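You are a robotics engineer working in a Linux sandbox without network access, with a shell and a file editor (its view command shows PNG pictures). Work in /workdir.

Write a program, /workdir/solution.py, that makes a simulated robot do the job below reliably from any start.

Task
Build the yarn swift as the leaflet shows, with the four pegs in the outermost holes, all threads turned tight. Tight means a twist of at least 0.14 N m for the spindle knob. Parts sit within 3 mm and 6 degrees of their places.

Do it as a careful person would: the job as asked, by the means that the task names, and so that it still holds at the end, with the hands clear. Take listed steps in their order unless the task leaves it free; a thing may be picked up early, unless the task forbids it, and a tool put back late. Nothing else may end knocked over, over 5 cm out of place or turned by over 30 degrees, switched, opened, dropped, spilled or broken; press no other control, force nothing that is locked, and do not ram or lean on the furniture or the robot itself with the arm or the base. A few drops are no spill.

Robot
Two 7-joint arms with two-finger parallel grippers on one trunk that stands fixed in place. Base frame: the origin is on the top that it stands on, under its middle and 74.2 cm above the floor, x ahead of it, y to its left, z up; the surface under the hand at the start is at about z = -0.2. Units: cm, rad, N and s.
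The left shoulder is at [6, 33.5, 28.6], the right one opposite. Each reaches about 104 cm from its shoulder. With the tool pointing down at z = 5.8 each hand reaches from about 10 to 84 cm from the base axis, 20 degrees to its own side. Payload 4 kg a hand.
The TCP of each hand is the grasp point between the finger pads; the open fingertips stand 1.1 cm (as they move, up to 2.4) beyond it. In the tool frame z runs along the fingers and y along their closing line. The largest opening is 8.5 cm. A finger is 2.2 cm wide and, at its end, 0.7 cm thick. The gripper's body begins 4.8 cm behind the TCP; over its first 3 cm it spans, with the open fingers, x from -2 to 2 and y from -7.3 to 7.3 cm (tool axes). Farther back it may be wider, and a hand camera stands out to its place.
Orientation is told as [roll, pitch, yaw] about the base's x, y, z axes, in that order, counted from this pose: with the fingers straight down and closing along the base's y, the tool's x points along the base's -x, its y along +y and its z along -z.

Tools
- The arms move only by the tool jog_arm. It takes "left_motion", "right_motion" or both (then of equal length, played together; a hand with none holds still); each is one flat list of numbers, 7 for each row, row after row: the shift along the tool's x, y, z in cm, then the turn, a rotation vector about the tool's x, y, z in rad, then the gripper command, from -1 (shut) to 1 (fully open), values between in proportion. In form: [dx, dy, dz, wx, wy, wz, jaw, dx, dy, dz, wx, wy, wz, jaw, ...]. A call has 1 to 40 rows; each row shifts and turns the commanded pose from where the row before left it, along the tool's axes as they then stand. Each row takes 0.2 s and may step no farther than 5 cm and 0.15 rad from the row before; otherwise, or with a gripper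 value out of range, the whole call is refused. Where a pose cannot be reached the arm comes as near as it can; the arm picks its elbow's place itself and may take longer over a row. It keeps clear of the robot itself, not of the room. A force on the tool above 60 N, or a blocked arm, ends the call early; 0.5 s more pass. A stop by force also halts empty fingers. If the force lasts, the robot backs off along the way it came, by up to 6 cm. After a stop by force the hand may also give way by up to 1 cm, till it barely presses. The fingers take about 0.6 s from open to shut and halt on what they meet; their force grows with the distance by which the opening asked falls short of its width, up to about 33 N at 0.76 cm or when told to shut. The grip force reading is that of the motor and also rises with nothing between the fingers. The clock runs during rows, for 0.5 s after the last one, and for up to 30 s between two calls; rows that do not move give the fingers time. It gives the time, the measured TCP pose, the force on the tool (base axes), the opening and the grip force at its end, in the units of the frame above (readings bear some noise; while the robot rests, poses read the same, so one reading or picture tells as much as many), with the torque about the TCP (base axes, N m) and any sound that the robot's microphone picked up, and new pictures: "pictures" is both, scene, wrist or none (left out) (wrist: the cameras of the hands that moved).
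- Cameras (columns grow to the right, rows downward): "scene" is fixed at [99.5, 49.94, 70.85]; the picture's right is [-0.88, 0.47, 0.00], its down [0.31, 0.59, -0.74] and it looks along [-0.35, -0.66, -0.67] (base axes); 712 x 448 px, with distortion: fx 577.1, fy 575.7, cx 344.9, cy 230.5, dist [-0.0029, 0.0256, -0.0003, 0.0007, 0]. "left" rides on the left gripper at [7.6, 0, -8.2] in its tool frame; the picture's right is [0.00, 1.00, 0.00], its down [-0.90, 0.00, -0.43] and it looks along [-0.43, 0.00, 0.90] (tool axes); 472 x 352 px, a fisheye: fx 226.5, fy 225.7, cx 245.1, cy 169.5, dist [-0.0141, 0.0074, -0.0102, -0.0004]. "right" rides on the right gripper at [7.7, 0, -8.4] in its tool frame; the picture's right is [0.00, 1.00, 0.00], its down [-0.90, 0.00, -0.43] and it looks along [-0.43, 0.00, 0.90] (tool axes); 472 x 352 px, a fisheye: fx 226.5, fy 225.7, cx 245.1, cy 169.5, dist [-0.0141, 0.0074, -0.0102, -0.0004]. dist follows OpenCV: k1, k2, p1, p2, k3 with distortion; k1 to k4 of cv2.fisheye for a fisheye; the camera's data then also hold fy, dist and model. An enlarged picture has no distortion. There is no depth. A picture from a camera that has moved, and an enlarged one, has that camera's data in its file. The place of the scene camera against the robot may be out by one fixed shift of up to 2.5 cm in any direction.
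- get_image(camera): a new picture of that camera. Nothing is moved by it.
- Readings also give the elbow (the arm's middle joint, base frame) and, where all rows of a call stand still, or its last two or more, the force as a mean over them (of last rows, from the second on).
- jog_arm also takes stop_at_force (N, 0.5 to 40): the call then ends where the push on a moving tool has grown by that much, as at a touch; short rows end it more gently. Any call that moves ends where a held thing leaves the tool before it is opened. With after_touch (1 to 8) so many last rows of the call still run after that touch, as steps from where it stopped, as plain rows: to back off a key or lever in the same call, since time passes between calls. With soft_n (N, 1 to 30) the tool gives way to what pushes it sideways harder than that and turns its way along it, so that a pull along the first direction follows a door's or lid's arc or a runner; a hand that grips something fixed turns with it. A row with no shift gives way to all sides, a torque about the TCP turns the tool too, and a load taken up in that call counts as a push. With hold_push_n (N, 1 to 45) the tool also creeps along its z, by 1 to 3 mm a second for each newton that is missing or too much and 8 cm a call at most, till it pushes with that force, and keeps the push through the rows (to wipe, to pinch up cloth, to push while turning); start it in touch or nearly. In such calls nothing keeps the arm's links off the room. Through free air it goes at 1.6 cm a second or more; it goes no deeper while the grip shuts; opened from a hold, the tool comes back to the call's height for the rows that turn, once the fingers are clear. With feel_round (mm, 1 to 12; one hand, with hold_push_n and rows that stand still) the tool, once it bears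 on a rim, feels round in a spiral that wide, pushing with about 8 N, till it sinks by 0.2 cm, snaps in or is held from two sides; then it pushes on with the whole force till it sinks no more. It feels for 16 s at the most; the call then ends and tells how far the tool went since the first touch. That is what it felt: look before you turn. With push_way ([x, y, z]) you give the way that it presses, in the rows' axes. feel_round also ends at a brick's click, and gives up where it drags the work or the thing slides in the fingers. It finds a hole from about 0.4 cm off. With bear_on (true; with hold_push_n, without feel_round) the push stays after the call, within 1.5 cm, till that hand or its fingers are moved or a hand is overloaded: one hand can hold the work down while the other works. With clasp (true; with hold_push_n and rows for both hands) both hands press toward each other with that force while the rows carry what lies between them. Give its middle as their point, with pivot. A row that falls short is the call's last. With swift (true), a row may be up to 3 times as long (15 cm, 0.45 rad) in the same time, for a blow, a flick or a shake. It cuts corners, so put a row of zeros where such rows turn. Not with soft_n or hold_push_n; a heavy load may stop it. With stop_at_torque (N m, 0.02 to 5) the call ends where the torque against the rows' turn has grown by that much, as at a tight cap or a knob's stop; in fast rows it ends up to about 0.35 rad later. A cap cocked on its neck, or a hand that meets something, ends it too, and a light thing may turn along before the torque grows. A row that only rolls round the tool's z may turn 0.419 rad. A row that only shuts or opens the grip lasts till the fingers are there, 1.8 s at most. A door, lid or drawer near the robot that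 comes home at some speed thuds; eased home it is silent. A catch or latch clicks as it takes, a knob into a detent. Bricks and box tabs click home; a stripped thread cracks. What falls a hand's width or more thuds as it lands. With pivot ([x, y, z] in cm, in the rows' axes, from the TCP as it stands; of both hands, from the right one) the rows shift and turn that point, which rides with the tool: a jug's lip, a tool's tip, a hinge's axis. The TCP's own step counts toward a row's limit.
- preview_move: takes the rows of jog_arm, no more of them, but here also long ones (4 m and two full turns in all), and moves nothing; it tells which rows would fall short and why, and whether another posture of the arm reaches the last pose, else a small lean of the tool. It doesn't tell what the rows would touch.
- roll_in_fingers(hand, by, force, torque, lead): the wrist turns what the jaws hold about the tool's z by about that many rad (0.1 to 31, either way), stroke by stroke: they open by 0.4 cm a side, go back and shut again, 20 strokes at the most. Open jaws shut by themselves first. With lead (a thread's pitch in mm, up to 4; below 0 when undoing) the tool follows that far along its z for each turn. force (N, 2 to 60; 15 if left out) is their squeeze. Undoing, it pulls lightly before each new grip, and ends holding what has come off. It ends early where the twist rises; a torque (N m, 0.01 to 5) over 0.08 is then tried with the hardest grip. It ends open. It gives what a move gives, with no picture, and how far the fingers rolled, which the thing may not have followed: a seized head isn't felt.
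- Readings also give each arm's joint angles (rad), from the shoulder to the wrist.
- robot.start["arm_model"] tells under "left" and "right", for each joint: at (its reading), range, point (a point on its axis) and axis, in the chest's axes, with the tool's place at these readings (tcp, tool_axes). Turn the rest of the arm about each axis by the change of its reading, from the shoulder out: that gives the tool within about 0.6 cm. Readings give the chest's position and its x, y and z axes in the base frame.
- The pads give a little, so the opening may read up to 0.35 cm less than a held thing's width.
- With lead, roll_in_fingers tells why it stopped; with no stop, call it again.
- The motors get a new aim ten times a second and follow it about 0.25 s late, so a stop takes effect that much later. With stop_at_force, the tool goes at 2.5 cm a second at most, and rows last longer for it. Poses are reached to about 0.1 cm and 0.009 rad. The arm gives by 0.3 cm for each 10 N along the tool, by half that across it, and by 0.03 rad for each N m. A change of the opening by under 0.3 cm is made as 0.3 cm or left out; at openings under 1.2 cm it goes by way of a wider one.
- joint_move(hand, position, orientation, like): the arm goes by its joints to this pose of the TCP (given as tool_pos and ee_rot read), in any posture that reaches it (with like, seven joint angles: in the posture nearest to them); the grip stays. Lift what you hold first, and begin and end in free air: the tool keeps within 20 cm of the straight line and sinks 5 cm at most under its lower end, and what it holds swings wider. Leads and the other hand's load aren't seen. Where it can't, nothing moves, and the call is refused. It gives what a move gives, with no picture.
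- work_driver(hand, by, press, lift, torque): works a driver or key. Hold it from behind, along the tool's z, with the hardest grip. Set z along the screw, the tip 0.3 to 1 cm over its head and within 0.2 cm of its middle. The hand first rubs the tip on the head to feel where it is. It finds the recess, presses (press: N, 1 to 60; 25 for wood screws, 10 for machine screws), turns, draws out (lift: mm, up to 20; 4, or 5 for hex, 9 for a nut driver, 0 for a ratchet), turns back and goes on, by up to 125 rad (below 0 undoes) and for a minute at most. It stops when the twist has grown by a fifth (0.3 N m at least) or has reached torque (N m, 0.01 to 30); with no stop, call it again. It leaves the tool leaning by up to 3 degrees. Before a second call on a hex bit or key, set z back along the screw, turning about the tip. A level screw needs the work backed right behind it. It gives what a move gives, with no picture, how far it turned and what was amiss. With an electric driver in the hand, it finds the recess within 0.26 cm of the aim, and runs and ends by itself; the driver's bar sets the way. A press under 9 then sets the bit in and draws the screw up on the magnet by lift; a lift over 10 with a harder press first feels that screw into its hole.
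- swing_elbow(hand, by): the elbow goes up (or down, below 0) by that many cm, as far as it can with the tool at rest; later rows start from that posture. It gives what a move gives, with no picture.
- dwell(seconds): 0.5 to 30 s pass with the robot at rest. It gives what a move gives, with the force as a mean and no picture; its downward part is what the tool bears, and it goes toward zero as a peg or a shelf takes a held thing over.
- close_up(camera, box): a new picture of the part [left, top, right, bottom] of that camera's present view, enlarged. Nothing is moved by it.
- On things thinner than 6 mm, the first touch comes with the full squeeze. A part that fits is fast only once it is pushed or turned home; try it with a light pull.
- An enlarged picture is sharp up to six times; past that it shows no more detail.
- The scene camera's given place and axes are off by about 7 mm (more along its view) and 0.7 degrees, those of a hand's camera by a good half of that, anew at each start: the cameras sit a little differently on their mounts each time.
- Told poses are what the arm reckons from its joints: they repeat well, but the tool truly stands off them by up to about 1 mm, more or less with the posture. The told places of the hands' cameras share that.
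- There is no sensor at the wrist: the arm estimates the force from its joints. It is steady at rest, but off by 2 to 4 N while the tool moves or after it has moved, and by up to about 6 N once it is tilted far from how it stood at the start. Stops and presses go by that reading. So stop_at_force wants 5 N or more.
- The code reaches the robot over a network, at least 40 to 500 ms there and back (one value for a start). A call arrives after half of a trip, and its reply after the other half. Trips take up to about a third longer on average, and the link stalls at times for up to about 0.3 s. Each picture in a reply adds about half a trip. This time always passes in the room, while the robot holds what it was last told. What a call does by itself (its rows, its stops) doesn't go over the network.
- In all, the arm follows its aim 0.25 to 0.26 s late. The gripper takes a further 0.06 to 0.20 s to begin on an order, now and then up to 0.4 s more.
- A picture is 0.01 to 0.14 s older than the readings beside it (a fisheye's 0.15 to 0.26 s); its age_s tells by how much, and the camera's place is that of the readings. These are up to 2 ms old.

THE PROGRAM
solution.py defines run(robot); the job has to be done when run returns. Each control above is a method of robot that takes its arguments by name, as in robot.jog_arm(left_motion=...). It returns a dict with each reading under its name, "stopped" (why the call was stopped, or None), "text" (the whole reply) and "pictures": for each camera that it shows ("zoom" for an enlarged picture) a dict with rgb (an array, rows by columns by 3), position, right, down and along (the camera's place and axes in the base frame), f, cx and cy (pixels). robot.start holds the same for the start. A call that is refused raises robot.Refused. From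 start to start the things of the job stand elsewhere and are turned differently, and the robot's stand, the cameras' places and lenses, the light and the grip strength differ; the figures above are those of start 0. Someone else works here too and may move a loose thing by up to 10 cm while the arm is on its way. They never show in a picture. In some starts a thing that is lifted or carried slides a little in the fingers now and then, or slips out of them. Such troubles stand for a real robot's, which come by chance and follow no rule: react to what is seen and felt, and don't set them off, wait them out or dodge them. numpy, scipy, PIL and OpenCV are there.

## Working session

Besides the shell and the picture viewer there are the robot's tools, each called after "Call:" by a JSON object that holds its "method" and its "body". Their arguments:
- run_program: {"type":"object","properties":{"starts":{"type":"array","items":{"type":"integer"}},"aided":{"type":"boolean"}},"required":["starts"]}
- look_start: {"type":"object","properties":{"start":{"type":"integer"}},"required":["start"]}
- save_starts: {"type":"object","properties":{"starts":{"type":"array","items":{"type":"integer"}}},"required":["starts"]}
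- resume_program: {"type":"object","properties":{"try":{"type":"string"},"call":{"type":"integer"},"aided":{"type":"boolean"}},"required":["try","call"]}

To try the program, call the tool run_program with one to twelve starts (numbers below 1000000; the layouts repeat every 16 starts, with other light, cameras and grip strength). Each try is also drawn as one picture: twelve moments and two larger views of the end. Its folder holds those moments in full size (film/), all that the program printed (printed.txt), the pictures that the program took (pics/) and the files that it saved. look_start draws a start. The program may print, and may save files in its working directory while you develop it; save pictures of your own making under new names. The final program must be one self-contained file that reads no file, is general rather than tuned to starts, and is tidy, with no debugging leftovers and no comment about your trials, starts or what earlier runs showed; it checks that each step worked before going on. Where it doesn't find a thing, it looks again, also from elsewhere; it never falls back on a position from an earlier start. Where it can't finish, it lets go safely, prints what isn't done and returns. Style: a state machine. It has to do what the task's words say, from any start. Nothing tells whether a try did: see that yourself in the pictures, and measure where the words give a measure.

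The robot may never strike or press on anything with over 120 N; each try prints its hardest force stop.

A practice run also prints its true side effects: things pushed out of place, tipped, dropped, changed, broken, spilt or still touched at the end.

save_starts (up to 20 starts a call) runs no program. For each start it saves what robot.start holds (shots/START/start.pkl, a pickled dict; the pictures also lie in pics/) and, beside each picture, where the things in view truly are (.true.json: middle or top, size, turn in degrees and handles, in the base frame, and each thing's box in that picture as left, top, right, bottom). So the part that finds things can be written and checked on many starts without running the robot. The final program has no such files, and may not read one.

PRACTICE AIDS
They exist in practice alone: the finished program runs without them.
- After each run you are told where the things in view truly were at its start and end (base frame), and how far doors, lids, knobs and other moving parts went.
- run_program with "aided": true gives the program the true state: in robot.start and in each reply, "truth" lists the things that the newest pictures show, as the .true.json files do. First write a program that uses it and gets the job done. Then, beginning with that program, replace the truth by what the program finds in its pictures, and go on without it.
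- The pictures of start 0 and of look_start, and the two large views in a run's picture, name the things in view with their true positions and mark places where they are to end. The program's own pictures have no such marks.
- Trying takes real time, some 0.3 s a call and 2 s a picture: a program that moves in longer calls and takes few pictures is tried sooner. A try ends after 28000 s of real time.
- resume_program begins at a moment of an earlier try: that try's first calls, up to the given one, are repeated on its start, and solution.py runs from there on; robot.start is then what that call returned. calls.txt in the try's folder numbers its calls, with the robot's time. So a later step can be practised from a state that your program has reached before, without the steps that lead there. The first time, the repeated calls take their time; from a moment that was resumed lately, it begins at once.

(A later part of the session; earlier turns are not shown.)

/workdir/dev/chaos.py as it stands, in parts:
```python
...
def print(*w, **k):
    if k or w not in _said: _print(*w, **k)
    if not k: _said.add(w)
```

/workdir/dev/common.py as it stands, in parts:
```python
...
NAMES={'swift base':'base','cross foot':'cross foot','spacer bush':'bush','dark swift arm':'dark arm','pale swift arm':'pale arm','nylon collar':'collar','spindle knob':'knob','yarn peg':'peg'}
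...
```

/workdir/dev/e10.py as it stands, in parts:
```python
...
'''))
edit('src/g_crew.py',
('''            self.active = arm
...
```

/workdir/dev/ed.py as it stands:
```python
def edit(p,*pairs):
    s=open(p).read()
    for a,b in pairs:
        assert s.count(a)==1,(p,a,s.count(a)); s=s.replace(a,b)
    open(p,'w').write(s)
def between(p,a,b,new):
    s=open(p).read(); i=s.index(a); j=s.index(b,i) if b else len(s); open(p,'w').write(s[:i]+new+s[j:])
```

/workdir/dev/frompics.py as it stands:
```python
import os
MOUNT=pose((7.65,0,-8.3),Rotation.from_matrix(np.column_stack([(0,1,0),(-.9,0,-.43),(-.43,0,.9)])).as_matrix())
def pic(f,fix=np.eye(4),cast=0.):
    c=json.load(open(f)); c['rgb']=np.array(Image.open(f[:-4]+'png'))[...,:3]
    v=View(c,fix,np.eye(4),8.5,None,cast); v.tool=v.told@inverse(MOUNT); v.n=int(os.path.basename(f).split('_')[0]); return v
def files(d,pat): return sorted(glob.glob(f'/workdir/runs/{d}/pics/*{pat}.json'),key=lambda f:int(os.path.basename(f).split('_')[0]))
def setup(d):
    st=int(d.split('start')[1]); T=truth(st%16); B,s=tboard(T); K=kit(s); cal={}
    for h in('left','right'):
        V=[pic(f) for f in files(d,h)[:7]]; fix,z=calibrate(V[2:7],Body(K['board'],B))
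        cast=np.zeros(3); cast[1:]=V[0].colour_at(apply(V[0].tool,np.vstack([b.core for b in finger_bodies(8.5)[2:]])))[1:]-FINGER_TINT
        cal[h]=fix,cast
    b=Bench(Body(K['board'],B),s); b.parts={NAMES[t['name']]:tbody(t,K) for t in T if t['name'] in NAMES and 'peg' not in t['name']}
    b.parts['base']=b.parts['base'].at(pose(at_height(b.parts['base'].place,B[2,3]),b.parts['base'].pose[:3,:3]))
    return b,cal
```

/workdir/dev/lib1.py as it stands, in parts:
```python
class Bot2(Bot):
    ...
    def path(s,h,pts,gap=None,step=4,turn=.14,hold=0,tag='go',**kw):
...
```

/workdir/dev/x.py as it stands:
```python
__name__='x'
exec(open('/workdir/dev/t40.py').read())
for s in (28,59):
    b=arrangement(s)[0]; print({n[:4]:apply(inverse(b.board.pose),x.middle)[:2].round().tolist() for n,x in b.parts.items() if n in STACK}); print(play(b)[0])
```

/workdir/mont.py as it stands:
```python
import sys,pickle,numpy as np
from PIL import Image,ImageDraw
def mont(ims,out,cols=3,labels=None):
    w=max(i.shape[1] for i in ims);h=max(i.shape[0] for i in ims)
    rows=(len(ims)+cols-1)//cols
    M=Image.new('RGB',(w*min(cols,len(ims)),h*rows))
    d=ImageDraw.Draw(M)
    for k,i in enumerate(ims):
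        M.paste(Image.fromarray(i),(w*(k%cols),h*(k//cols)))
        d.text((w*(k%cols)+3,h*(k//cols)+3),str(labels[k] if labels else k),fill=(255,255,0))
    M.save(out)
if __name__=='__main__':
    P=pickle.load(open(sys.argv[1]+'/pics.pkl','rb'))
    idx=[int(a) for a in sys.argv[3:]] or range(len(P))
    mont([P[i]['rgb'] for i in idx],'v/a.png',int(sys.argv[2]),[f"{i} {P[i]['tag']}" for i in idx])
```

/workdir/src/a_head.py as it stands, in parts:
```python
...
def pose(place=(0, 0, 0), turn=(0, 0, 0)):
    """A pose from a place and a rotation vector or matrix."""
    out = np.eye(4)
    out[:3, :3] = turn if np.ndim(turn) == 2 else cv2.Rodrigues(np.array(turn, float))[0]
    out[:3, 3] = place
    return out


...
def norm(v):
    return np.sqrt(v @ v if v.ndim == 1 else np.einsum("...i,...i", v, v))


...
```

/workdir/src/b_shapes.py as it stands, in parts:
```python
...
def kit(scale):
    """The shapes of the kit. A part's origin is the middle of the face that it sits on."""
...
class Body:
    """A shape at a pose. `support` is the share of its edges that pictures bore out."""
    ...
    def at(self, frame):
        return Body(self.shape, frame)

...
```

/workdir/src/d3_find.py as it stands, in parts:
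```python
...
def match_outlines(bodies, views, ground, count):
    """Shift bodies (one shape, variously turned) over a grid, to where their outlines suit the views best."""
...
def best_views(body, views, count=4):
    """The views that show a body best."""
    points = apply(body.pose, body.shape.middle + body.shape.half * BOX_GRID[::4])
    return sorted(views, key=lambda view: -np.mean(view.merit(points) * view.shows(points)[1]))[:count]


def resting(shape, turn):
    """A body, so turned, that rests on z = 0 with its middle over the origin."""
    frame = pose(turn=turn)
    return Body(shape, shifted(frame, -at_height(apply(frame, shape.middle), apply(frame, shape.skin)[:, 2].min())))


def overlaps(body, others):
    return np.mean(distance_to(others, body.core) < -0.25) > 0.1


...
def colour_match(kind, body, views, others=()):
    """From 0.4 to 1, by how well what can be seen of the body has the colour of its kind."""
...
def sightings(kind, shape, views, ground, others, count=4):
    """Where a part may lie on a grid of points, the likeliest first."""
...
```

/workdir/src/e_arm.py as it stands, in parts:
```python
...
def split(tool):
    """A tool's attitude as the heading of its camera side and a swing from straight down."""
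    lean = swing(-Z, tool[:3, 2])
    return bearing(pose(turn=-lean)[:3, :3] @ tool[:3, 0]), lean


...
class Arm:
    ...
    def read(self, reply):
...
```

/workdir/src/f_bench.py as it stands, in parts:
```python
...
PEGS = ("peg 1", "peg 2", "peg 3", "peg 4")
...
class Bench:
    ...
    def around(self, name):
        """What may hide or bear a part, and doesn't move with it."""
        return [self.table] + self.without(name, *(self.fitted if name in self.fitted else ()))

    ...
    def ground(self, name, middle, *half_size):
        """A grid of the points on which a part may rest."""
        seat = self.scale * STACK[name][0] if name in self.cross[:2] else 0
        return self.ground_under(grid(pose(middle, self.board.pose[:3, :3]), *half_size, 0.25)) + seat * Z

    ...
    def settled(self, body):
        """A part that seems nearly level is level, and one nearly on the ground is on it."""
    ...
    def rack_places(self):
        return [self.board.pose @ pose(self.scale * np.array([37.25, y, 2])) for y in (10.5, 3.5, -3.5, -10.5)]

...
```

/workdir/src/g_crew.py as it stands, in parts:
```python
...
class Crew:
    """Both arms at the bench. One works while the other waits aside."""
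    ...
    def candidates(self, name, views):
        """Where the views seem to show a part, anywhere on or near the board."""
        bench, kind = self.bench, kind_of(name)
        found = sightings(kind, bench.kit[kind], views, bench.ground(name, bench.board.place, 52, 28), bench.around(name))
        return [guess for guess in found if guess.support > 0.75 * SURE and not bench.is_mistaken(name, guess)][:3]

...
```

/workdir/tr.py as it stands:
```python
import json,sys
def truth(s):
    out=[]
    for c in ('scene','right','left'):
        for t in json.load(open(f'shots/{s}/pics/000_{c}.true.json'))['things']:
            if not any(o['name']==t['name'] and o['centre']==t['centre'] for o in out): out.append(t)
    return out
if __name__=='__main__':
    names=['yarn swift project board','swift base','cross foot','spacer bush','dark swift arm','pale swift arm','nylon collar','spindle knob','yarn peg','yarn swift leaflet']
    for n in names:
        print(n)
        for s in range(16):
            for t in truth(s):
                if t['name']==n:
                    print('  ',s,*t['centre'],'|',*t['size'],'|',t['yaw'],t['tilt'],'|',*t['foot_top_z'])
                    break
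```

```bash
cd /workdir && cat > /tmp/t14.py <<'EOF'
import sys,os; sys.path.insert(0,'/workdir/dev')
exec(open('/workdir/dev/common.py').read()); exec(open('/workdir/dev/frompics.py').read())
note=lambda *w:None
runs={int(d.split('start')[1]):os.path.basename(d) for d in sorted(glob.glob('/workdir/runs/*_start*')) if int(d.split('start')[1])%16==13 and os.path.exists(d+'/pics/003_left.json') and os.path.basename(d)>'024'}
for st,d in list(runs.items())[int(sys.argv[1])::2]:
    b,cal=setup(d); P=np.array([75.4,-10.2,1.0])
    for n in('bush','knob'): b.parts.pop(n)
    for peg,place in zip(PEGS,b.rack_places()): b.parts[peg]=Body(b.kit['peg'],place)
    z=pic(files(d,'zoom')[0]).n; oth=b.around('bush'); shape=b.kit['bush']
    V=sorted([v for h in cal for v in(pic(f,*cal[h]) for f in files(d,h)[:12]) if v.n<z],key=lambda v:v.n); out=[]
    rolled=resting(shape,np.pi/2*X); bodies=[rolled.at(pose(turn=y*Z)@rolled.pose) for y in np.arange(0,2*np.pi,.45/shape.half.max())]
    for W in(V,V[-3:],V[-2:-1]):
      for flat in(0,1):
        g=b.ground('bush',b.board.place,52,28)
        if flat: g[...,2]=np.minimum(g[...,2],b.board.place[2])
        G=[Body(shape,f,s) for _,f,s in match_outlines(bodies,W,g,150)]; r1=[i for i,x in enumerate(G) if norm(x.middle-P)<1.2][:1]
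        G=[x for x in G if not overlaps(x,oth)]; G.sort(key=lambda x:-x.support*colour_match('bush',x,best_views(x,W,2))); r2=[i for i,x in enumerate(G) if norm(x.middle-P)<1.2][:1]
        s=max([x.support for x in sightings('bush',shape,W,g,oth) if norm(x.middle-P)<1.5],default=0)
        out.append(f"{r1}{r2} {s:.2f}")
      out.append('|')
    print(st,*out,flush=True)
EOF
export OMP_NUM_THREADS=1 OPENBLAS_NUM_THREADS=1; time (python3 /tmp/t14.py 0 > /tmp/o0 2>&1 & python3 /tmp/t14.py 1 > /tmp/o1 2>&1; wait); cat /tmp/o0 /tmp/o1
```

```text
61 [55][3] 0.44 [59][2] 0.44 | [4][0] 0.49 [4][0] 0.49 | [9][0] 0.63 [9][0] 0.63 |
93 [11][0] 0.40 [15][0] 0.40 | [5][0] 0.42 [5][0] 0.42 | [16][1] 0.59 [16][1] 0.59 |
317 [11][0] 0.44 [15][0] 0.44 | [2][0] 0.45 [2][0] 0.45 | [8][0] 0.58 [8][0] 0.58 |
525 [9][0] 0.40 [13][0] 0.40 | [5][0] 0.40 [5][0] 0.40 | [14][2] 0.58 [14][2] 0.58 |
77 [55][8] 0.17 [60][4] 0.19 | [24][8] 0.00 [27][6] 0.25 | [10][2] 0.61 [10][2] 0.61 |
205 [10][0] 0.35 [13][0] 0.35 | [6][0] 0.38 [7][0] 0.38 | [16][4] 0.17 [16][4] 0.17 |
413 [12][0] 0.44 [17][0] 0.44 | [4][0] 0.44 [5][0] 0.44 | [13][3] 0.57 [13][3] 0.57 |
573 [52][6] 0.00 [58][3] 0.33 | [31][14] 0.16 [35][9] 0.16 | [11][2] 0.55 [11][2] 0.55 |
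real	1m25.377s
user	2m45.042s
sys	0m0.737s
```

```bash
cd /workdir && cat > /tmp/e5.py <<'EOF'
import sys; sys.path.insert(0,'dev')
from ed import *
edit('src/g_crew.py',('''        found = sightings(kind, bench.kit[kind], views, bench.ground(name, bench.board.place, 52, 28), bench.around(name))
''','''        ground, count = bench.ground(name, bench.board.place, 52, 28), 10 if isinstance(bench.kit[kind], Turned) else 4
        found = sightings(kind, bench.kit[kind], views, ground, bench.around(name), count)
'''))
EOF
python3 /tmp/e5.py; cat > /tmp/t15.py <<'EOF'
import sys,os; sys.path.insert(0,'/workdir/dev')
exec(open('/workdir/dev/common.py').read()); exec(open('/workdir/dev/frompics.py').read())
note=lambda *w:None
runs={int(d.split('start')[1]):os.path.basename(d) for d in sorted(glob.glob('/workdir/runs/*_start*')) if (int(d.split('start')[1])%16==13 or '/066' in d or '/067' in d) and os.path.exists(d+'/pics/003_left.json') and os.path.basename(d)>'024'}
for st,d in list(runs.items())[int(sys.argv[1])::2]:
    b,cal=setup(d); true=dict(b.parts); c=Crew.__new__(Crew); c.bench=b
    for n in('collar','bush','knob'): b.parts.pop(n)
    for peg,place in zip(PEGS,b.rack_places()): b.parts[peg]=Body(b.kit['peg'],place)
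    z=pic(files(d,'zoom')[0]).n
    V=[v for h in cal for v in(pic(f,*cal[h]) for f in files(d,h)[:12]) if v.n<z]; out=[]; t=time.process_time()
    for n in("collar","bush","knob"):
        P=np.array([x for x in truth(st%16) if NAMES.get(x['name'])==n][0]['centre'])
        G=c.candidates(n,V); good=[g for g in G if norm((g.middle-P)[:2])<1.5]; bad=[g.support for g in G if g not in good]
        g,w=good[0].support if good else 0,max(bad,default=0)
        out.append(f"{n[:4]} {g:.2f}"+(f"/{w:.2f}" if w else '')+('!!' if w>=g else '')); b.parts[n]=b.settled(good[0]) if good else true[n]
    print(st,*out,round(time.process_time()-t),'s',flush=True)
EOF
export OMP_NUM_THREADS=1 OPENBLAS_NUM_THREADS=1; time (python3 /tmp/t15.py 0 > /tmp/o0 2>&1 & python3 /tmp/t15.py 1 > /tmp/o1 2>&1; wait); cat /tmp/o0 /tmp/o1 | sort -n
```

```text
61 coll 0.44 bush 0.44 knob 0.60 20 s
77 coll 0.37 bush 0.40 knob 0.56 20 s
93 coll 0.41 bush 0.40 knob 0.57 20 s
205 coll 0.40 bush 0.35 knob 0.55 21 s
317 coll 0.42 bush 0.44 knob 0.55 20 s
413 coll 0.48 bush 0.44 knob 0.57 19 s
525 coll 0.40 bush 0.40 knob 0.58 21 s
560 coll 0.47 bush 0.49/0.27 knob 0.58 16 s
561 coll 0.45 bush 0.49/0.23 knob 0.36 20 s
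564 coll 0.41 bush 0.54 knob 0.53 20 s
565 coll 0.44 bush 0.48 knob 0.50 21 s
566 coll 0.49 bush 0.58 knob 0.49 20 s
567 coll 0.49 bush 0.59/0.26 knob 0.47 18 s
568 coll 0.48 bush 0.51 knob 0.57 20 s
569 coll 0.44 bush 0.55 knob 0.43 20 s
570 coll 0.47 bush 0.52 knob 0.50 20 s
572 coll 0.46 bush 0.40 knob 0.54 19 s
573 coll 0.39 bush 0.33/0.24 knob 0.56 20 s
574 coll 0.42 bush 0.48 knob 0.48 19 s
576 coll 0.46 bush 0.45 knob 0.58 18 s
577 coll 0.49 bush 0.60/0.27 knob 0.34 18 s
582 coll 0.49 bush 0.47 knob 0.39 20 s
583 coll 0.51 bush 0.54 knob 0.40 18 s
real	4m28.223s
user	8m21.447s
sys	0m1.468s
```

```bash
cd /workdir && ls && cat build.sh && wc -l src/*.py && diff -r src bak/src_066
```

```text
__pycache__
bak
build.sh
dev
last.sh
mont.py
pics
runs
shots
solution.py
src
start0
tr.py
v
#!/bin/bash
# build.sh            final file
# build.sh dev [x.py] with logging (and an experiment that replaces run)
cd /workdir
cat src/*.py > solution.py
if [ "$1" = dev ]; then shift; cat "$@" dev/tail.py >> solution.py; else sed -i '/# dev$/d' solution.py; fi
python3 -m py_compile solution.py && wc -l solution.py
    99 src/a_head.py
   280 src/b_shapes.py
    97 src/c_view.py
    65 src/d1_calib.py
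    92 src/d2_fit.py
   196 src/d3_find.py
   202 src/e_arm.py
   420 src/f_bench.py
   205 src/g_crew.py
   503 src/h_job.py
  2159 total
diff -r src/f_bench.py bak/src_066/f_bench.py
96,100c96,97
<     def is_mistaken(self, name, body):
<         """Whether what looks like a part is only the rack, or a seeming collar in mid-air the bush's shining top."""
<         if name == "collar" and norm((body.middle - self.axis)[:2]) > 2:
<             if distance_to(self.around(name), body.skin - 0.7 * Z).min() > 0:
<                 return True
---
>     def is_rack(self, name, body):
>         """Whether what looks like a part is only the rack, which bears nothing but pegs."""
diff -r src/g_crew.py bak/src_066/g_crew.py
99,101c99,100
<         ground, count = bench.ground(name, bench.board.place, 52, 28), 10 if isinstance(bench.kit[kind], Turned) else 4
<         found = sightings(kind, bench.kit[kind], views, ground, bench.around(name), count)
<         return [guess for guess in found if guess.support > 0.75 * SURE and not bench.is_mistaken(name, guess)][:3]
---
>         found = sightings(kind, bench.kit[kind], views, bench.ground(name, bench.board.place, 52, 28), bench.around(name))
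>         return [guess for guess in found if guess.support > 0.75 * SURE and not bench.is_rack(name, guess)][:3]
143c142
<             if self.bench.is_mistaken(name, body):
---
>             if self.bench.is_rack(name, body):
diff -r src/h_job.py bak/src_066/h_job.py
7d6
< LOOK_ALIKES = (("pale arm", "dark arm"), ("base",), ("cross foot",), ("collar", "bush", "knob"))
51d49
<         """Find the parts. A missing one may have been taken for its like, so next time it is sought first."""
53,58c51,54
<         for group in LOOK_ALIKES:
<             for self.name in sorted(group, key=lambda name: -self.tries[name]):
<                 if self.name not in self.bench.parts and not self.crew.locate(self.name, self.views):
<                     self.bench.parts = {name: body for name, body in self.bench.parts.items() if name not in group}
<                     raise Setback("it is nowhere in sight")
<         self.views, self.tries, self.stance = [], Counter(), self.bench.parts["base"].pose
---
>         for self.name in ("pale arm", "dark arm", "base", "cross foot", "collar", "bush", "knob"):
>             if self.name not in self.bench.parts and not self.crew.locate(self.name, self.views):
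>                 raise Setback("it is nowhere in sight")
>         self.views, self.stance = [], self.bench.parts["base"].pose
83c79
<         """A part that isn't found may lie where another one was, or under the cross."""
---
>         """A part that can't be seen may lie under the cross."""
85,87d80
<         for name in self.left_to_do():
<             if name not in (self.name, *PEGS):
<                 self.crew.locate(name)
```

```bash
cd /workdir && sed -n 1,200p src/f_bench.py
```

```text
# ---------------------------------------------------------------- the bench

# The leaflet: height of each part's seat on the spindle (at scale 1) and its turn against the base.
STACK = {"cross foot": (0.0, np.pi / 2), "bush": (2.0, 0), "dark arm": (4.8, np.pi / 4),
         "pale arm": (4.8, 3 * np.pi / 4), "collar": (6.8, 0), "knob": (8.0, 0)}
PEGS = ("peg 1", "peg 2", "peg 3", "peg 4")
ARMS = ("dark arm", "pale arm")
ROOM = (4.0, 2.4, 1.2)
ROOM_TO_TURN_OVER = ROOM + (11.0,)


def kind_of(name):
    return "peg" if name in PEGS else name


class Relief:
    """Heights of all that is on the board.

    Slopes stand for the leaflet behind it and for things beyond its ends; `spare` sets them back.
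    """

    CELL = 0.2
    CORNER = np.array([-80, -50])

    def __init__(self, board, bodies, spare=(0, 0)):
        self.frame, self.widened = inverse(board.pose), {}
        x, y = np.meshgrid(*[np.arange(low, -low, self.CELL, dtype=np.float32) for low in self.CORNER])
        behind = np.sign(self.frame[1, 3]) * y - board.shape.half[1] - 2.5 - spare[1]
        beyond = np.abs(x) - board.shape.half[0] - 6 - spare[0]
        self.heights = np.float32(np.maximum(np.clip(2.3 * behind, 0, 29), np.clip(beyond, 0, 15)) - 0.9)
        skins = [apply(self.frame, solid.skin) for body in bodies for solid in body.solids()]
        for skin in sorted(skins, key=lambda points: points[:, 2].max()):
            cv2.fillConvexPoly(self.heights, cv2.convexHull(self.cells(skin)), skin[:, 2].max())

    def cells(self, points):
        cells = np.round((points[:, :2] - self.CORNER) / self.CELL).astype(np.int32)
        return np.clip(cells, 0, np.int32(self.heights.shape[::-1]) - 1)

    def lift(self, points, beside, above):
        """How far the points must rise to be that far beside or above everything."""
        if beside not in self.widened:
            size = 2 * round(beside / self.CELL) + 1
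            self.widened[beside] = cv2.dilate(self.heights, cv2.getStructuringElement(cv2.MORPH_ELLIPSE, (size, size)))
        points = apply(self.frame, points)
        cols, rows = self.cells(points).T
        return np.max(self.widened[beside][rows, cols] + above - points[:, 2])


class Bench:
    """What is known of the board and the parts. `fitted` names those that are built in."""

    def __init__(self, board, scale):
        self.board, self.scale, self.kit = board, scale, kit(scale)
        self.table = Body(Block(scale, 200, 200, -20, -1), board.pose)
        self.parts, self.fitted = {}, ["base"]

    @property
    def axis(self):
        return self.parts["base"].place

    @property
    def cross(self):
        """The fitted parts that turn round the spindle."""
        return [name for name in self.fitted if name in ARMS + PEGS]

    def without(self, *names):
        return [self.board] + [body for name, body in self.parts.items() if name not in names]

    def around(self, name):
        """What may hide or bear a part, and doesn't move with it."""
        return [self.table] + self.without(name, *(self.fitted if name in self.fitted else ()))

    def relief(self, name=None):
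        """The relief, if need be without a part. Where that lies off the board, the table is clear."""
        if name not in self.parts:
            return Relief(self.board, self.without())
        frame = inverse(self.board.pose)
        x, y, _ = apply(frame, self.parts[name].middle)
        out = np.array([abs(x), y * np.sign(frame[1, 3])]) - self.board.shape.half[:2]
        return Relief(self.board, self.without(name), np.maximum(out + 2, 0))

    def ground_under(self, points):
        """The points of the table, the felt or the rack that lie under these."""
        local = apply(inverse(self.board.pose), points)
        local[..., 2] = -self.scale
        for block in self.board.shape.bodies:
            over = np.all(np.abs(local - block.middle)[..., :2] < block.shape.half[:2], axis=-1)
            local[..., 2] = np.where(over, block.shape.top, local[..., 2])
        return apply(self.board.pose, local)

    def ground(self, name, middle, *half_size):
        """A grid of the points on which a part may rest."""
        seat = self.scale * STACK[name][0] if name in self.cross[:2] else 0
        return self.ground_under(grid(pose(middle, self.board.pose[:3, :3]), *half_size, 0.25)) + seat * Z

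    def is_mistaken(self, name, body):
        """Whether what looks like a part is only the rack, or a seeming collar in mid-air the bush's shining top."""
        if name == "collar" and norm((body.middle - self.axis)[:2]) > 2:
            if distance_to(self.around(name), body.skin - 0.7 * Z).min() > 0:
                return True
        return name not in PEGS and self.ground_under(body.middle)[2] > self.board.place[2] + 1

    def settled(self, body):
        """A part that seems nearly level is level, and one nearly on the ground is on it."""
        up = body.pose[:3, 2]
        if abs(up[2]) < 0.99:
            return body
        body = body.turned(swing(up, np.sign(up[2]) * Z))
        sink = self.ground_under(body.middle)[2] - body.skin[:, 2].min()
        return body.at(shifted(body.pose, sink * (abs(sink) < 0.6) * Z))

    def joined(self, names):
        return Body(Group(*[self.parts[name] for name in names]), pose())

    def displace(self, names, motion):
        for name in names:
            self.parts[name] = self.parts[name].at(motion @ self.parts[name].pose)

    def with_turned(self, names, angle):
        bench = copy(self)
        bench.parts = dict(self.parts)
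        bench.displace(names, turn_about(self.axis, angle * Z))
        return bench

    def turn_home(self):
        """The angle by which the cross has to turn to stand as in the leaflet."""
        return wrap(rotvec(self.as_in_leaflet("dark arm").pose @ inverse(self.parts["dark arm"].pose))[2], np.pi)

    def under_cross(self, name):
        cross = Relief(self.board, [self.parts[part] for part in self.cross], (99, 99))
        return cross.lift(self.parts[name].skin, 1.0, 0) > 2.5

    def way_into_open(self, name):
        """The direction away from what a part lies against, and out from between the feet or onto the felt."""
        body, ways = self.parts[name], compass(np.arange(16) * np.pi / 8)
        relief = Relief(self.board, self.without(name, *self.cross), (99, 99))
        blocked = [sum(relief.lift(body.skin + far * way, 0, 0) > 0.5 for far in (0.5, 1, 1.5, 2, 3)) for way in ways]
        outward, inward = at_height(body.middle - self.axis, 0), at_height(self.board.place - body.middle, 0)
        between_feet = norm(outward) < self.kit["cross foot"].half[0]
        return unit((20 * unit(outward) if between_feet else unit(inward)) - blocked @ ways)

    def host(self, name, seat):
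        """What a part's seat belongs to: an arm for a peg, else the swift as far as it is built."""
        if name in PEGS:
            return self.joined([min(ARMS, key=lambda arm: self.parts[arm].distance(seat[None, :3, 3])[0])])
        return self.joined([other for other in self.fitted if other != name])

    def rack_places(self):
        return [self.board.pose @ pose(self.scale * np.array([37.25, y, 2])) for y in (10.5, 3.5, -3.5, -10.5)]

    def seats(self, name):
        """The poses in which a part may be fitted; of the pegs' holes, the farthest from the rack first."""
        if name in PEGS:
            holes = [self.parts[arm].pose @ pose(self.scale * np.array([x, 0, 2])) for arm in ARMS for x in (18, -18)]
            taken = [self.parts[peg].place for peg in PEGS if peg in self.fitted and peg != name]
            holes = [hole for hole in holes if all(norm(hole[:3, 3] - place) > 8 for place in taken)]
            return sorted(holes, key=lambda hole: hole[:3, 3] @ self.board.pose[:3, 0])
        if name == "pale arm":
            return [self.parts["dark arm"].pose @ pose(turn=np.pi / 2 * Z)]
        return [self.as_in_leaflet(name).pose]

    def as_in_leaflet(self, name):
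        height, turn = STACK[name]
        return Body(self.kit[name], self.parts["base"].pose @ pose(self.scale * height * Z, turn * Z))

    def in_the_way(self, name):
        """Loose parts that lie where this one goes, or so near that they could not be gripped afterwards."""
        if not isinstance(self.kit[kind_of(name)], Bar):
            return []
        seated = self.as_in_leaflet(name)
        relief, room = Relief(self.board, [seated], (99, 99)), 3.4 + 0.7 * STACK[name][0]
        return [other for other in STACK if other != name and other not in self.fitted and
                max(relief.lift(self.parts[other].skin, 2.2, 0) * (name == "cross foot"),
                    relief.lift(self.parts[other].place[None], room, 0)) > 1]

    def lay_bys(self, name):
        """Poses on free felt between the arms: first upright, then lying in various directions."""
        shape, board = self.kit[kind_of(name)], self.board
        spots = grid(board.pose, *(board.shape.half[:2] - (10, 3.5)), 1).reshape(-1, 3)
        spots = spots[np.argsort(norm(spots - (board.place[0] - 2, 0, 0)))]
        yaws = np.arange(0, 2 * np.pi, np.pi / 4) + bearing(board.pose[:3, 0])
        if isinstance(shape, Bar):
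            attitudes = [(0, yaw) for yaw in yaws[:4]]
        else:
            attitudes = [(0, 0)] * (name not in PEGS) + [(np.pi / 2, yaw) for yaw in yaws]
        swift = [self.as_in_leaflet(bar) for bar in ("cross foot",) + ARMS * (name in ("collar", "knob"))]
        relief, later = self.relief(name), Relief(board, swift, (99, 99))

        def first_free(spots):
            for (roll, yaw), room in product(attitudes, ROOM_TO_TURN_OVER if name == "knob" else ROOM):
                body = resting(shape, pose(turn=yaw * Z)[:3, :3] @ pose(turn=roll * X)[:3, :3])
                skin = body.skin
                for spot in spots:
                    if relief.lift(skin + spot, room, 0) < 0.1 and later.lift(skin + spot, 2.2 * len(swift), 0) < 0.1:
                        yield shifted(body.pose, spot)
                        break

        beyond_cross = spots[norm(spots - self.axis) > 23] if name == "pale arm" else ()
        return list(first_free(beyond_cross)) or list(first_free(spots))
```

```bash
cd /workdir && cat src/g_crew.py
```

```text
# ---------------------------------------------------------------- moving and looking about

SURE = 0.3
CALIBRATION_VIEWS = ((-1.9, 0.4, 28, 12), (-1.0, -0.15, 23, 18), (0.0, 0.35, 23, 18),
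                     (1.0, -0.15, 23, 18), (1.9, 0.4, 28, 26))


class Crew:
    """Both arms at the bench. One works while the other waits aside."""

    def __init__(self, robot):
        self.arms = Arm(robot, "left"), Arm(robot, "right")
        self.active, self.bench = self.arms[1], None

    def survey(self):
        """Find the board and calibrate the cameras on it. Returns the views taken."""
        views = [arm.first_view for arm in self.arms]
        for arm in self.arms:
            arm.untangle()
            arm.go(shifted(arm.aim, max(0, 28 - arm.aim[2, 3]) * Z), tool_pose((50, 26 * arm.sign, 33), 0, 0.15))
            views.append(arm.look())
        board, _ = find_board(views, 0.5, 0.4)
        heights = []
        for number, arm in enumerate(self.arms):
            other = self.arms[1 - number]
            other.go(shifted(other.aim, max(0, 28 - other.aim[2, 3]) * Z), other.rest_pose())
            taken, along = [], X * np.sign(board.pose[1, 0]) * arm.sign
            for twist, lean, distance, offset in CALIBRATION_VIEWS:
                tool = arm.viewpoint(apply(board.pose, offset * along), distance, twist * arm.sign, lean)
                arm.go(shifted(tool, max(0, 16 - tool[2, 3]) * Z))
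                taken.append(arm.look())
            arm.fix, height = calibrate(taken, board)
            for view in views[number:4:2]:
                view.pose = view.told @ arm.fix
            views += taken
            heights.append(height)
        self.bench = Bench(*find_board(views, np.mean(heights), 0.0))
        return views

    def travel(self, arm, goal):
        """Take a hand and its load to a pose, over whatever is in the way."""
        if arm is not self.active:
            self.travel(self.active, self.active.rest_pose())
            self.active = arm
        if arm.wrist_flipped():
            arm.untangle()
        relief, hull = self.bench.relief(), arm.hull()
        step, margin = (2.0, 1.2) if arm.load else (3.0, 2.0)
        path = [arm.aim] + arm.route(arm.aim, [goal], step)
        straight = np.array([tool[2, 3] for tool in path])
        needed = straight + [relief.lift(apply(tool, hull), margin, 0.8 * margin) for tool in path]
        needed = np.maximum(needed, straight.min() if arm.load else straight)
        needed[[0, -1]] = np.maximum(needed, straight)[[0, -1]]
        apart = np.abs(np.subtract.outer(*[np.arange(len(path))] * 2))
        rises = np.max(needed - step * np.maximum(apart - 1, 0), axis=1) - straight
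        path = [shifted(tool, rise * Z) for tool, rise in zip(path, rises)]
        if not arm.load and arm.opening < WIDE_OPEN:
            arm.go(path.pop(0))
            arm.opening = WIDE_OPEN
        arm.cruise([*path, goal])

    def vantage(self, point, distance):
        """The arm and pose that suit a look at a point from above. A hand with a load does its own looking."""
        relief, options = self.bench.relief(), []
        hulls = {arm: arm.hull() for arm in ([self.active] if self.active.load else self.arms)}
        for arm, twist, lean in product(hulls, np.linspace(-2, 2, 9), (0.1, 0.35, 0.6)):
            tool = arm.viewpoint(point, distance, twist, lean)
            ends = [tool @ pose(side * Y) for side in (-5, 5)]
            rise = max(0, *[relief.lift(apply(end, hulls[arm]), 2.0, 1.6) for end in ends])
            tool = shifted(tool, rise * Z)
            slant = norm(unit((tool @ arm.mount)[:3, 3] - point)[:2])
            effort = 0.15 * abs(twist - arm.roll) + 0.6 * (arm is not self.active)
            strain = max(arm.strain(shifted(end, rise * Z)) for end in ends)
            options.append((min(strain, 99) + 5 * slant ** 2 + rise / 5 + effort, arm, tool))
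        return min(options, key=lambda option: option[0])[1:]

    def overlook(self, point):
        arm, tool = self.vantage(point, 27)
        self.travel(arm, tool)
        return arm.look()

    def close_ups(self, body):
        """Two enlarged pictures of a body from above."""
        arm, tool = self.vantage(body.middle, 17 + 0.45 * body.shape.half.max())
        views = []
        for side in (-5, 5):
            self.travel(arm, tool @ pose(side * Y))
            views.append(arm.close_up(body.skin, 2.0))
        return views

    def lookouts(self):
        board = self.bench.board
        return [apply(board.pose, board.shape.half * (x, y * np.sign(board.pose[0, 1]), 0))
                for y in (0.6, -0.4) for x in (-0.7, -0.25, 0.2, 0.65)]

    def candidates(self, name, views):
        """Where the views seem to show a part, anywhere on or near the board."""
        bench, kind = self.bench, kind_of(name)
        ground, count = bench.ground(name, bench.board.place, 52, 28), 10 if isinstance(bench.kit[kind], Turned) else 4
        found = sightings(kind, bench.kit[kind], views, ground, bench.around(name), count)
        return [guess for guess in found if guess.support > 0.75 * SURE and not bench.is_mistaken(name, guess)][:3]

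    def inspect(self, name, guess):
        """A part as measured in close-ups of where it is thought to be."""
        kind, reach, others = kind_of(name), guess.shape.half.max() + 5, self.bench.around(name)
        for _ in range(2):
            views = self.close_ups(guess)
            found = [measure(kind, guess, views, others, (0.5,))]
            if name in PEGS and found[0].support < SURE:
                found = [likeliest(measure(kind, body, views, others, (0.5,)) for body in leanings(guess))]
            found += sightings(kind, guess.shape, views, self.bench.ground(name, guess.middle, reach, reach), others, 2)[:2]
            if name == "knob":
                found = [right_way_round(body, views, guess) for body in found]
            if isinstance(guess.shape, Bar):
                found = [right_side_up(body, views, others) for body in found]
            found = [measure(kind, body, views, others, (0.3, 0.15)) for body in found]
            body = likeliest(cross_checked(body, views, others) for body in found)
            note("inspect", name, guess.middle, round(guess.support, 2), "->", body.middle, round(tilt(body.pose), 2), round(body.support, 2))  # dev
            in_full_view, guess = norm((body.middle - guess.middle)[:2]) < 1.8, body
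            if in_full_view or body.support < 0.6 * SURE:
                break
        return body

    def guesses(self, name, views):
        """Where a part may be: where it was last or the views show it, then wherever new looks show it."""
        lookouts, tried = self.lookouts(), []
        for guess in self.candidates(name, views)[:1] if views else [self.bench.parts[name]]:
            yield guess
            lookouts = [guess.middle] + sorted(lookouts, key=lambda point: norm(point - guess.middle))
        views = []
        for lookout in lookouts:
            views.append(self.overlook(lookout))
            for guess in self.candidates(name, views):
                if all(norm(guess.middle - place) > 2 for place in tried):
                    tried.append(guess.middle)
                    yield guess

    def locate(self, name, views=(), thorough=False):
        """Find a part. Unless one find leaves no doubt, the best of all counts. Returns whether there was any."""
        found = []
        for guess in self.guesses(name, views):
            body = self.inspect(name, guess)
            if self.bench.is_mistaken(name, body):
                continue
            as_expected = norm(body.middle - guess.middle) < 0.3
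            if body.support > (0.8 if as_expected else 1.3) * SURE and not thorough:
                found = [body]
                break
            if body.support > SURE:
                found.append(body)
        if found:
            self.bench.parts[name] = self.bench.settled(likeliest(found))
        return bool(found)

    def motion(self, names, views):
        """These parts of the swift as one body, whose pose is how the views show it to have moved."""
        bench = self.bench
        body, others, axis = bench.joined(names), bench.without(*names), pose(bench.axis)
        yaws = np.linspace(-0.72, 0.72, 17) if len(names) > 1 else np.linspace(-1.53, 1.53, 35)
        best = likeliest(fit(body.at(turn_about(axis[:3, 3], yaw * Z)), views, (0.6, 0.6, 0.2), 0.05 * Z, others, axis)
                         for yaw in yaws)
        best = fit(best, views, 0.2, 0.02 * Z, others, best.pose @ axis)
        note("swift", names[0], apply(best.pose, axis[:3, 3]), round(np.degrees(rotvec(best.pose)[2]), 1), round(best.support, 2))  # dev
        return best

    def trace_turn(self):
        """See how far the whole swift has turned. Only the arms' colours tell a quarter turn from none."""
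        bench = self.bench
        views = self.close_ups(bench.joined(bench.fitted))
        found = self.motion(ARMS, views)

        def credit(motion):
            arms = {name: bench.parts[name].at(motion @ bench.parts[name].pose) for name in ARMS}
            return sum(colour_match(name, arm, views) for name, arm in arms.items())

        if found.support > 0.85 * SURE:
            further = found.pose @ turn_about(bench.axis, -np.pi / 2 * Z)
            note("trace", round(credit(found.pose), 2), round(credit(further), 2))  # dev
            bench.displace(bench.fitted, turn_about(bench.axis, rotvec(max(found.pose, further, key=credit))))
        self.locate_swift()

    def locate_swift(self):
        """Measure where the swift stands, and how its feet and its arms are turned."""
        bench = self.bench
        stand = [name for name in bench.fitted if name not in bench.cross]
        for _ in range(3):
            views, seen = self.close_ups(bench.joined(stand + bench.cross[:2])), False
            for names in filter(None, (bench.cross, stand)):
                found = self.motion([name for name in names if name not in PEGS], views)
                if found.support > (0.55 if seen else 0.85) * SURE:
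                    bench.displace(names, turn_about(bench.axis, rotvec(found.pose)))
                if found.support > 0.85 * SURE:
                    bench.displace(bench.fitted, pose(at_height(apply(found.pose, bench.axis) - bench.axis, 0)))
                    seen = True
            if seen:
                return
            topmost = (["base"] + bench.cross[:2])[-1]
            before = bench.parts[topmost]
            if not self.locate(topmost):
                break
            shift, bench.parts[topmost] = bench.parts[topmost].place - before.place, before
            bench.displace(bench.fitted, pose(at_height(shift, 0)))
        raise Setback("the swift can't be made out")
```

```bash
cd /workdir && sed -n 1,260p src/h_job.py
```

```text
# ---------------------------------------------------------------- the job

MOST_TRIES = 14
SNUG, TIGHT = 0.12, 0.22
WRIST_RANGE = 2.3
ASKEW = 0.09
LOOK_ALIKES = (("pale arm", "dark arm"), ("base",), ("cross foot",), ("collar", "bush", "knob"))


def way_out(tool):
    """The most upward direction in which the fingers can leave a part."""
    return unit(Z - tool[2, 1] * tool[:3, 1])


class Job:
    """The state machine. Each state does one step, checks it and returns the next state.

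    `name` is the part in work and `goal` the pose that it is to end in. `drift` is the motion
    from there to where the hand's camera sees that pose. `stance` is how the base stood at first.
    """

    def __init__(self, robot):
        self.robot, self.crew, self.tries = robot, Crew(robot), Counter()
        self.name, self.views, self.put_off = "board", [], set()
        self.bench = self.plan = self.goal = self.drift = self.stance = None

    def run(self):
        state = self.survey
        while state and self.tries[self.name] < MOST_TRIES:
            try:
                self.robot.tag = f"{state.__name__} {self.name}"; note("==", len(self.robot.log), self.robot.tag); _S[len(self.robot.log)] = self.robot.tag, snapshot(self)  # dev
                state = state()
            except (Setback, self.robot.Refused) as trouble:
                print(f"{self.name}: {trouble}")
                note("SETBACK", trouble)  # dev
                self.tries[self.name] += 1
                state = self.recover
        if state:
            self.give_up()

    # ---- states

    def survey(self):
        self.views = self.crew.survey()
        self.bench = self.crew.bench
        for peg, place in zip(PEGS, self.bench.rack_places()):
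            self.bench.parts[peg] = Body(self.bench.kit["peg"], place)
        return self.take_stock

    def take_stock(self):
        """Find the parts. A missing one may have been taken for its like, so next time it is sought first."""
        self.views += [self.crew.overlook(point) for point in self.crew.lookouts()[:3]]
        for group in LOOK_ALIKES:
            for self.name in sorted(group, key=lambda name: -self.tries[name]):
                if self.name not in self.bench.parts and not self.crew.locate(self.name, self.views):
                    self.bench.parts = {name: body for name, body in self.bench.parts.items() if name not in group}
                    raise Setback("it is nowhere in sight")
        self.views, self.tries, self.stance = [], Counter(), self.bench.parts["base"].pose
        return self.choose

    def choose(self):
        """Find the next part of the leaflet, or one that lies in its way."""
        self.crew.locate_swift()
        if not self.left_to_do():
            return self.review
        if self.bench.fitted[-1] == "knob" and abs(self.turn_back()) > ASKEW and self.tries["base"] < 4:
            return self.square_up
        due = min(self.due(), key=lambda name: (name in self.put_off, self.tries[name] // 6))
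        self.name = next((name for name in self.bench.in_the_way(due) if self.tries[name] < MOST_TRIES / 3), due)
        found = self.crew.locate(self.name, thorough=self.tries[self.name] % 5 == 4)
        return self.devise if found else self.uncover

    def square_up(self):
        """Where the swift has turned along with the tight knob, turn it back by a foot that the cross leaves free."""
        arms, bench, self.name = self.crew.arms, self.bench, "base"
        plans = (plan_turn(arms, bench, bench.fitted, share * self.turn_back()) for share in (1, 0.7, 0.5, 0.35, 0.2))
        self.plan = next(filter(None, plans), None) or plan_turn(arms, bench, bench.cross, bench.turn_home())
        if not self.plan:
            raise Setback("it can't be turned back")
        return self.turn

    def uncover(self):
        """A part that isn't found may lie where another one was, or under the cross."""
        self.tries[self.name] += 1
        for name in self.left_to_do():
            if name not in (self.name, *PEGS):
                self.crew.locate(name)
        self.plan = cheapest(plan_turn(self.crew.arms, self.bench, self.bench.cross, angle) for angle in (0.5, -0.5))
        if not self.plan:
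            raise Setback("it is nowhere in sight")
        return self.turn

    def devise(self):
        """Plan the part's move. A peg that can't be gripped waits until the others have cleared the rack."""
        arms, name, due = self.crew.arms, self.name, self.due()
        state = self.arrange(self.reach, lambda bench: plan_for(arms, bench, name, name in due), self.bench.turn_home())
        if not state and name in PEGS and set(due) - self.put_off - {name}:
            self.put_off.add(name)
            return self.choose
        state = state or self.arrange(self.drag, lambda bench: plan_drag(arms, bench, name))
        if not state:
            raise Setback("it can't be gripped where it is")
        return state

    def turn(self):
        plan, axis = self.plan, self.bench.axis
        arm, turn = plan.arm, rotvec(plan.put @ inverse(plan.pick))
        self.hover()
        self.descend()
        arm.move(opening=0)
        arm.go(*[turn_about(axis, share * turn) @ plan.pick for share in np.linspace(0, 1, 20)], stop_at_force=10)
        arm.move(opening=plan.opening)
        self.bench.displace(plan.turning, turn_about(axis, turn))
        self.tries[self.name] += 1
        return self.choose

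    def drag(self):
        arm, way = self.plan.arm, (self.plan.put - self.plan.pick)[:3, 3]
        self.hover()
        self.descend()
        if arm.move(shifted(arm.aim, -1.2 * Z), step=0.1, stop_at_force=5):
            note("drag", (arm.tool - self.plan.pick)[:3, 3], arm.force, way)  # dev
            arm.move(shifted(arm.aim, way), step=0.2, rest=1, hold_push_n=6)
        note("dragged", (arm.tool - self.plan.pick)[:3, 3], arm.force)  # dev
        arm.go(shifted(arm.aim, 2 * Z), step=0.4)
        self.tries[self.name] += 1
        return self.choose

    def reach(self):
        """Bring the open hand over the part, and see that it still lies there."""
        plan, body = self.plan, self.bench.parts[self.name]
        self.hover()
        turn = 0.3 / body.shape.half.max() * (isinstance(body.shape, Bar) or tilt(body.pose) > 0.2)
        seen = fit(body, [self.arm.look()], (0.4, 0.4, 0), turn * Z, self.bench.without(self.name), pose(body.middle))
        note("reach", seen.middle - body.middle, round(seen.support, 2))  # dev
        if seen.support < 0.8 * SURE or norm(seen.middle - body.middle) > 0.5:
            raise Setback("it is no longer where it was")
        plan.pick = seen.pose @ inverse(body.pose) @ plan.pick
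        self.bench.parts[self.name] = seen
        return self.grip

    def grip(self):
        arm, plan, body = self.arm, self.plan, self.bench.parts[self.name]
        self.descend()
        arm.move(opening=0)
        arm.load = self.bench.parts.pop(self.name).at(inverse(plan.pick) @ body.pose)
        self.goal, self.drift = plan.put @ arm.load.pose, pose()
        self.feel_load()
        off_goal = at_height((body.pose - self.goal)[:3, 3], 0)
        if self.name == "knob" and plan.final and norm(off_goal) < 0.5:
            self.drift = pose(off_goal)
            return self.screw_on
        arm.go(shifted(arm.aim, (0.6 - body.shape.bottom) * way_out(plan.pick)), step=0.5)
        self.feel_load()
        return self.align if plan.final else self.hand_over if overturned(body) else self.lay_down

    def hand_over(self):
        """Pass an overturned bar to the other hand, which then has it the right way up."""
        giver, taker = sorted(self.crew.arms, key=lambda arm: arm is not self.arm)
        self.crew.travel(giver, self.plan.put)
        self.feel_load()
        giver.load = self.load_in([giver.close_up(apply(giver.tool, 5 * X), 8.0)])
        shape, back = giver.load.shape, pose(-8 * Z)
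        held = max((self.held.pose @ turn for turn in symmetries(self.name, shape)), key=lambda frame: frame[0, 0])
        grip = held @ second_grip(shape)
        if not (taker.move(grip @ back, rest=1) or taker.move(grip, step=0.5, rest=2, stop_at_force=10)):
            taker.move(opening=0)
        note("taken", taker.gap, (taker.tool - grip)[:3, 3], giver.joints, taker.joints, giver.force, taker.force)  # dev
        taken = abs(taker.gap - grip_width(shape)) < 0.45
        if taken:
            giver.load, taker.load, self.crew.active = None, Body(shape, inverse(second_grip(shape))), taker
        free = giver if taken else taker
        free.move(opening=WIDE_OPEN)
        free.go(free.aim @ back, free.rest_pose())
        self.tries[self.name] += 1
        if taken:
            self.plan.final = self.name in self.due()
            return self.replan
        self.goal = self.plan.pick @ giver.load.pose
        return self.lay_down

    def lay_down(self):
        arm = self.arm
        self.crew.travel(arm, self.over(2.0))
        arm.load = self.load_in([arm.close_up(self.held.middle, 8.0)])
        arm.go(self.over(2.0))
        arm.move(self.over(0.0), step=0.25, stop_at_force=6)
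        self.let_go()
        self.tries[self.name] += 1
        return self.choose

    def align(self):
        """Measure the held part and its seat in the same pictures, taken from either side."""
        arm, views, since_slide = self.arm, [], 0
        near_side = np.copysign(SIDESTEP, (inverse(self.over(0.0)) @ arm.aim)[1, 3])
        for side in (near_side, -near_side):
            self.crew.travel(arm, self.over(self.clearance() + 1.1) @ pose(side * Y))
            self.feel_load()
            # A peg's head is so near the camera that framing it with a margin would undo the enlargement.
            waist = apply(self.held.pose, 0.55 * arm.load.shape.top * Z)
            views.append(arm.close_up([self.mouth(), self.held.place, waist], 3.0))
            seen = self.load_in(views[-1:])
            if norm(seen.place - arm.load.place) > 0.5:
                arm.load, since_slide = seen, len(views) - 1
        arm.load, self.drift = self.load_in(views[since_slide:]), self.drift_in(views)
        if arm.strain(self.over(self.clearance())) == np.inf:
            raise Setback("it has slid too far in the fingers")
        return self.enter

    def enter(self):
        """Start the part on the spindle or in its hole, and see that nothing was pushed aside by that."""
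        arm, before = self.arm, self.arm.load
        touch = self.clearance() - before.shape.half[2] * (isinstance(before.shape, Bar) and before.shape.notch < 0)
        arm.go(self.over(self.clearance() + 1.0), step=2.0)
        arm.go(self.over(touch + 0.5), step=1.0)
        arm.move(self.over(touch - 0.9), step=0.15, stop_at_force=6)
        self.feel_load()
        depth = touch - self.height()
        note("enter depth", round(depth, 2), (arm.tool - self.over(0))[:2, 3], arm.force)  # dev
        if self.name == "knob":
            return self.screw_on if depth > 0.2 else self.lift_off
        views = [arm.close_up([self.mouth(), self.held.middle], 4.0)]
        seen = self.load_in(views)
        depth -= norm(seen.place - before.place)
        if self.name in PEGS:
            host = self.bench.host(self.name, self.goal).at(self.drift)
            depth += (fit(host, views, (0.1, 0.1, 0.6), 0, self.bench.without(*ARMS)).place - host.place)[2]
        note("net depth", round(depth, 2))  # dev
        if depth > 0.45:
            return self.lower
        arm.load = seen
        return self.lift_off

    def lower(self):
        for _ in range(2):
            self.arm.move(self.over(0.0 if self.name in PEGS else -0.15), step=0.25, stop_at_force=7)
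            self.feel_load()
            note("lower", (self.arm.tool - self.over(0))[:3, 3], self.arm.force)  # dev
            if self.height() < 0.6:
                self.let_go()
                return self.check
        return self.lift_off

    def lift_off(self):
        """The part didn't go on: take it off for another try."""
        self.arm.go(shifted(self.arm.aim, (self.clearance() + 1.2 - self.height()) * Z), step=0.8)
        if self.tries[self.name] % 3 == 2:
            raise Setback("it doesn't go on in this grip")
        self.tries[self.name] += 1
        return self.align

    def screw_on(self):
        """Turn the knob down stroke by stroke, until it has twice stood up to a twist."""
        arm, axis, torque = self.arm, self.mouth(), 0.0
        place, wound_up = at_height(axis, self.over(0.0)[2, 3]), bearing(axis - arm.shoulder) + WRIST_RANGE
        self.bench.parts["knob"], arm.load = arm.load.at(self.goal), None
        for _ in range(40):
            snug = torque > SNUG
            if not snug:
                arm.screw(axis, arm.twist(arm.aim) + WRIST_RANGE, 0.135, stop_at_torque=0.19)
```

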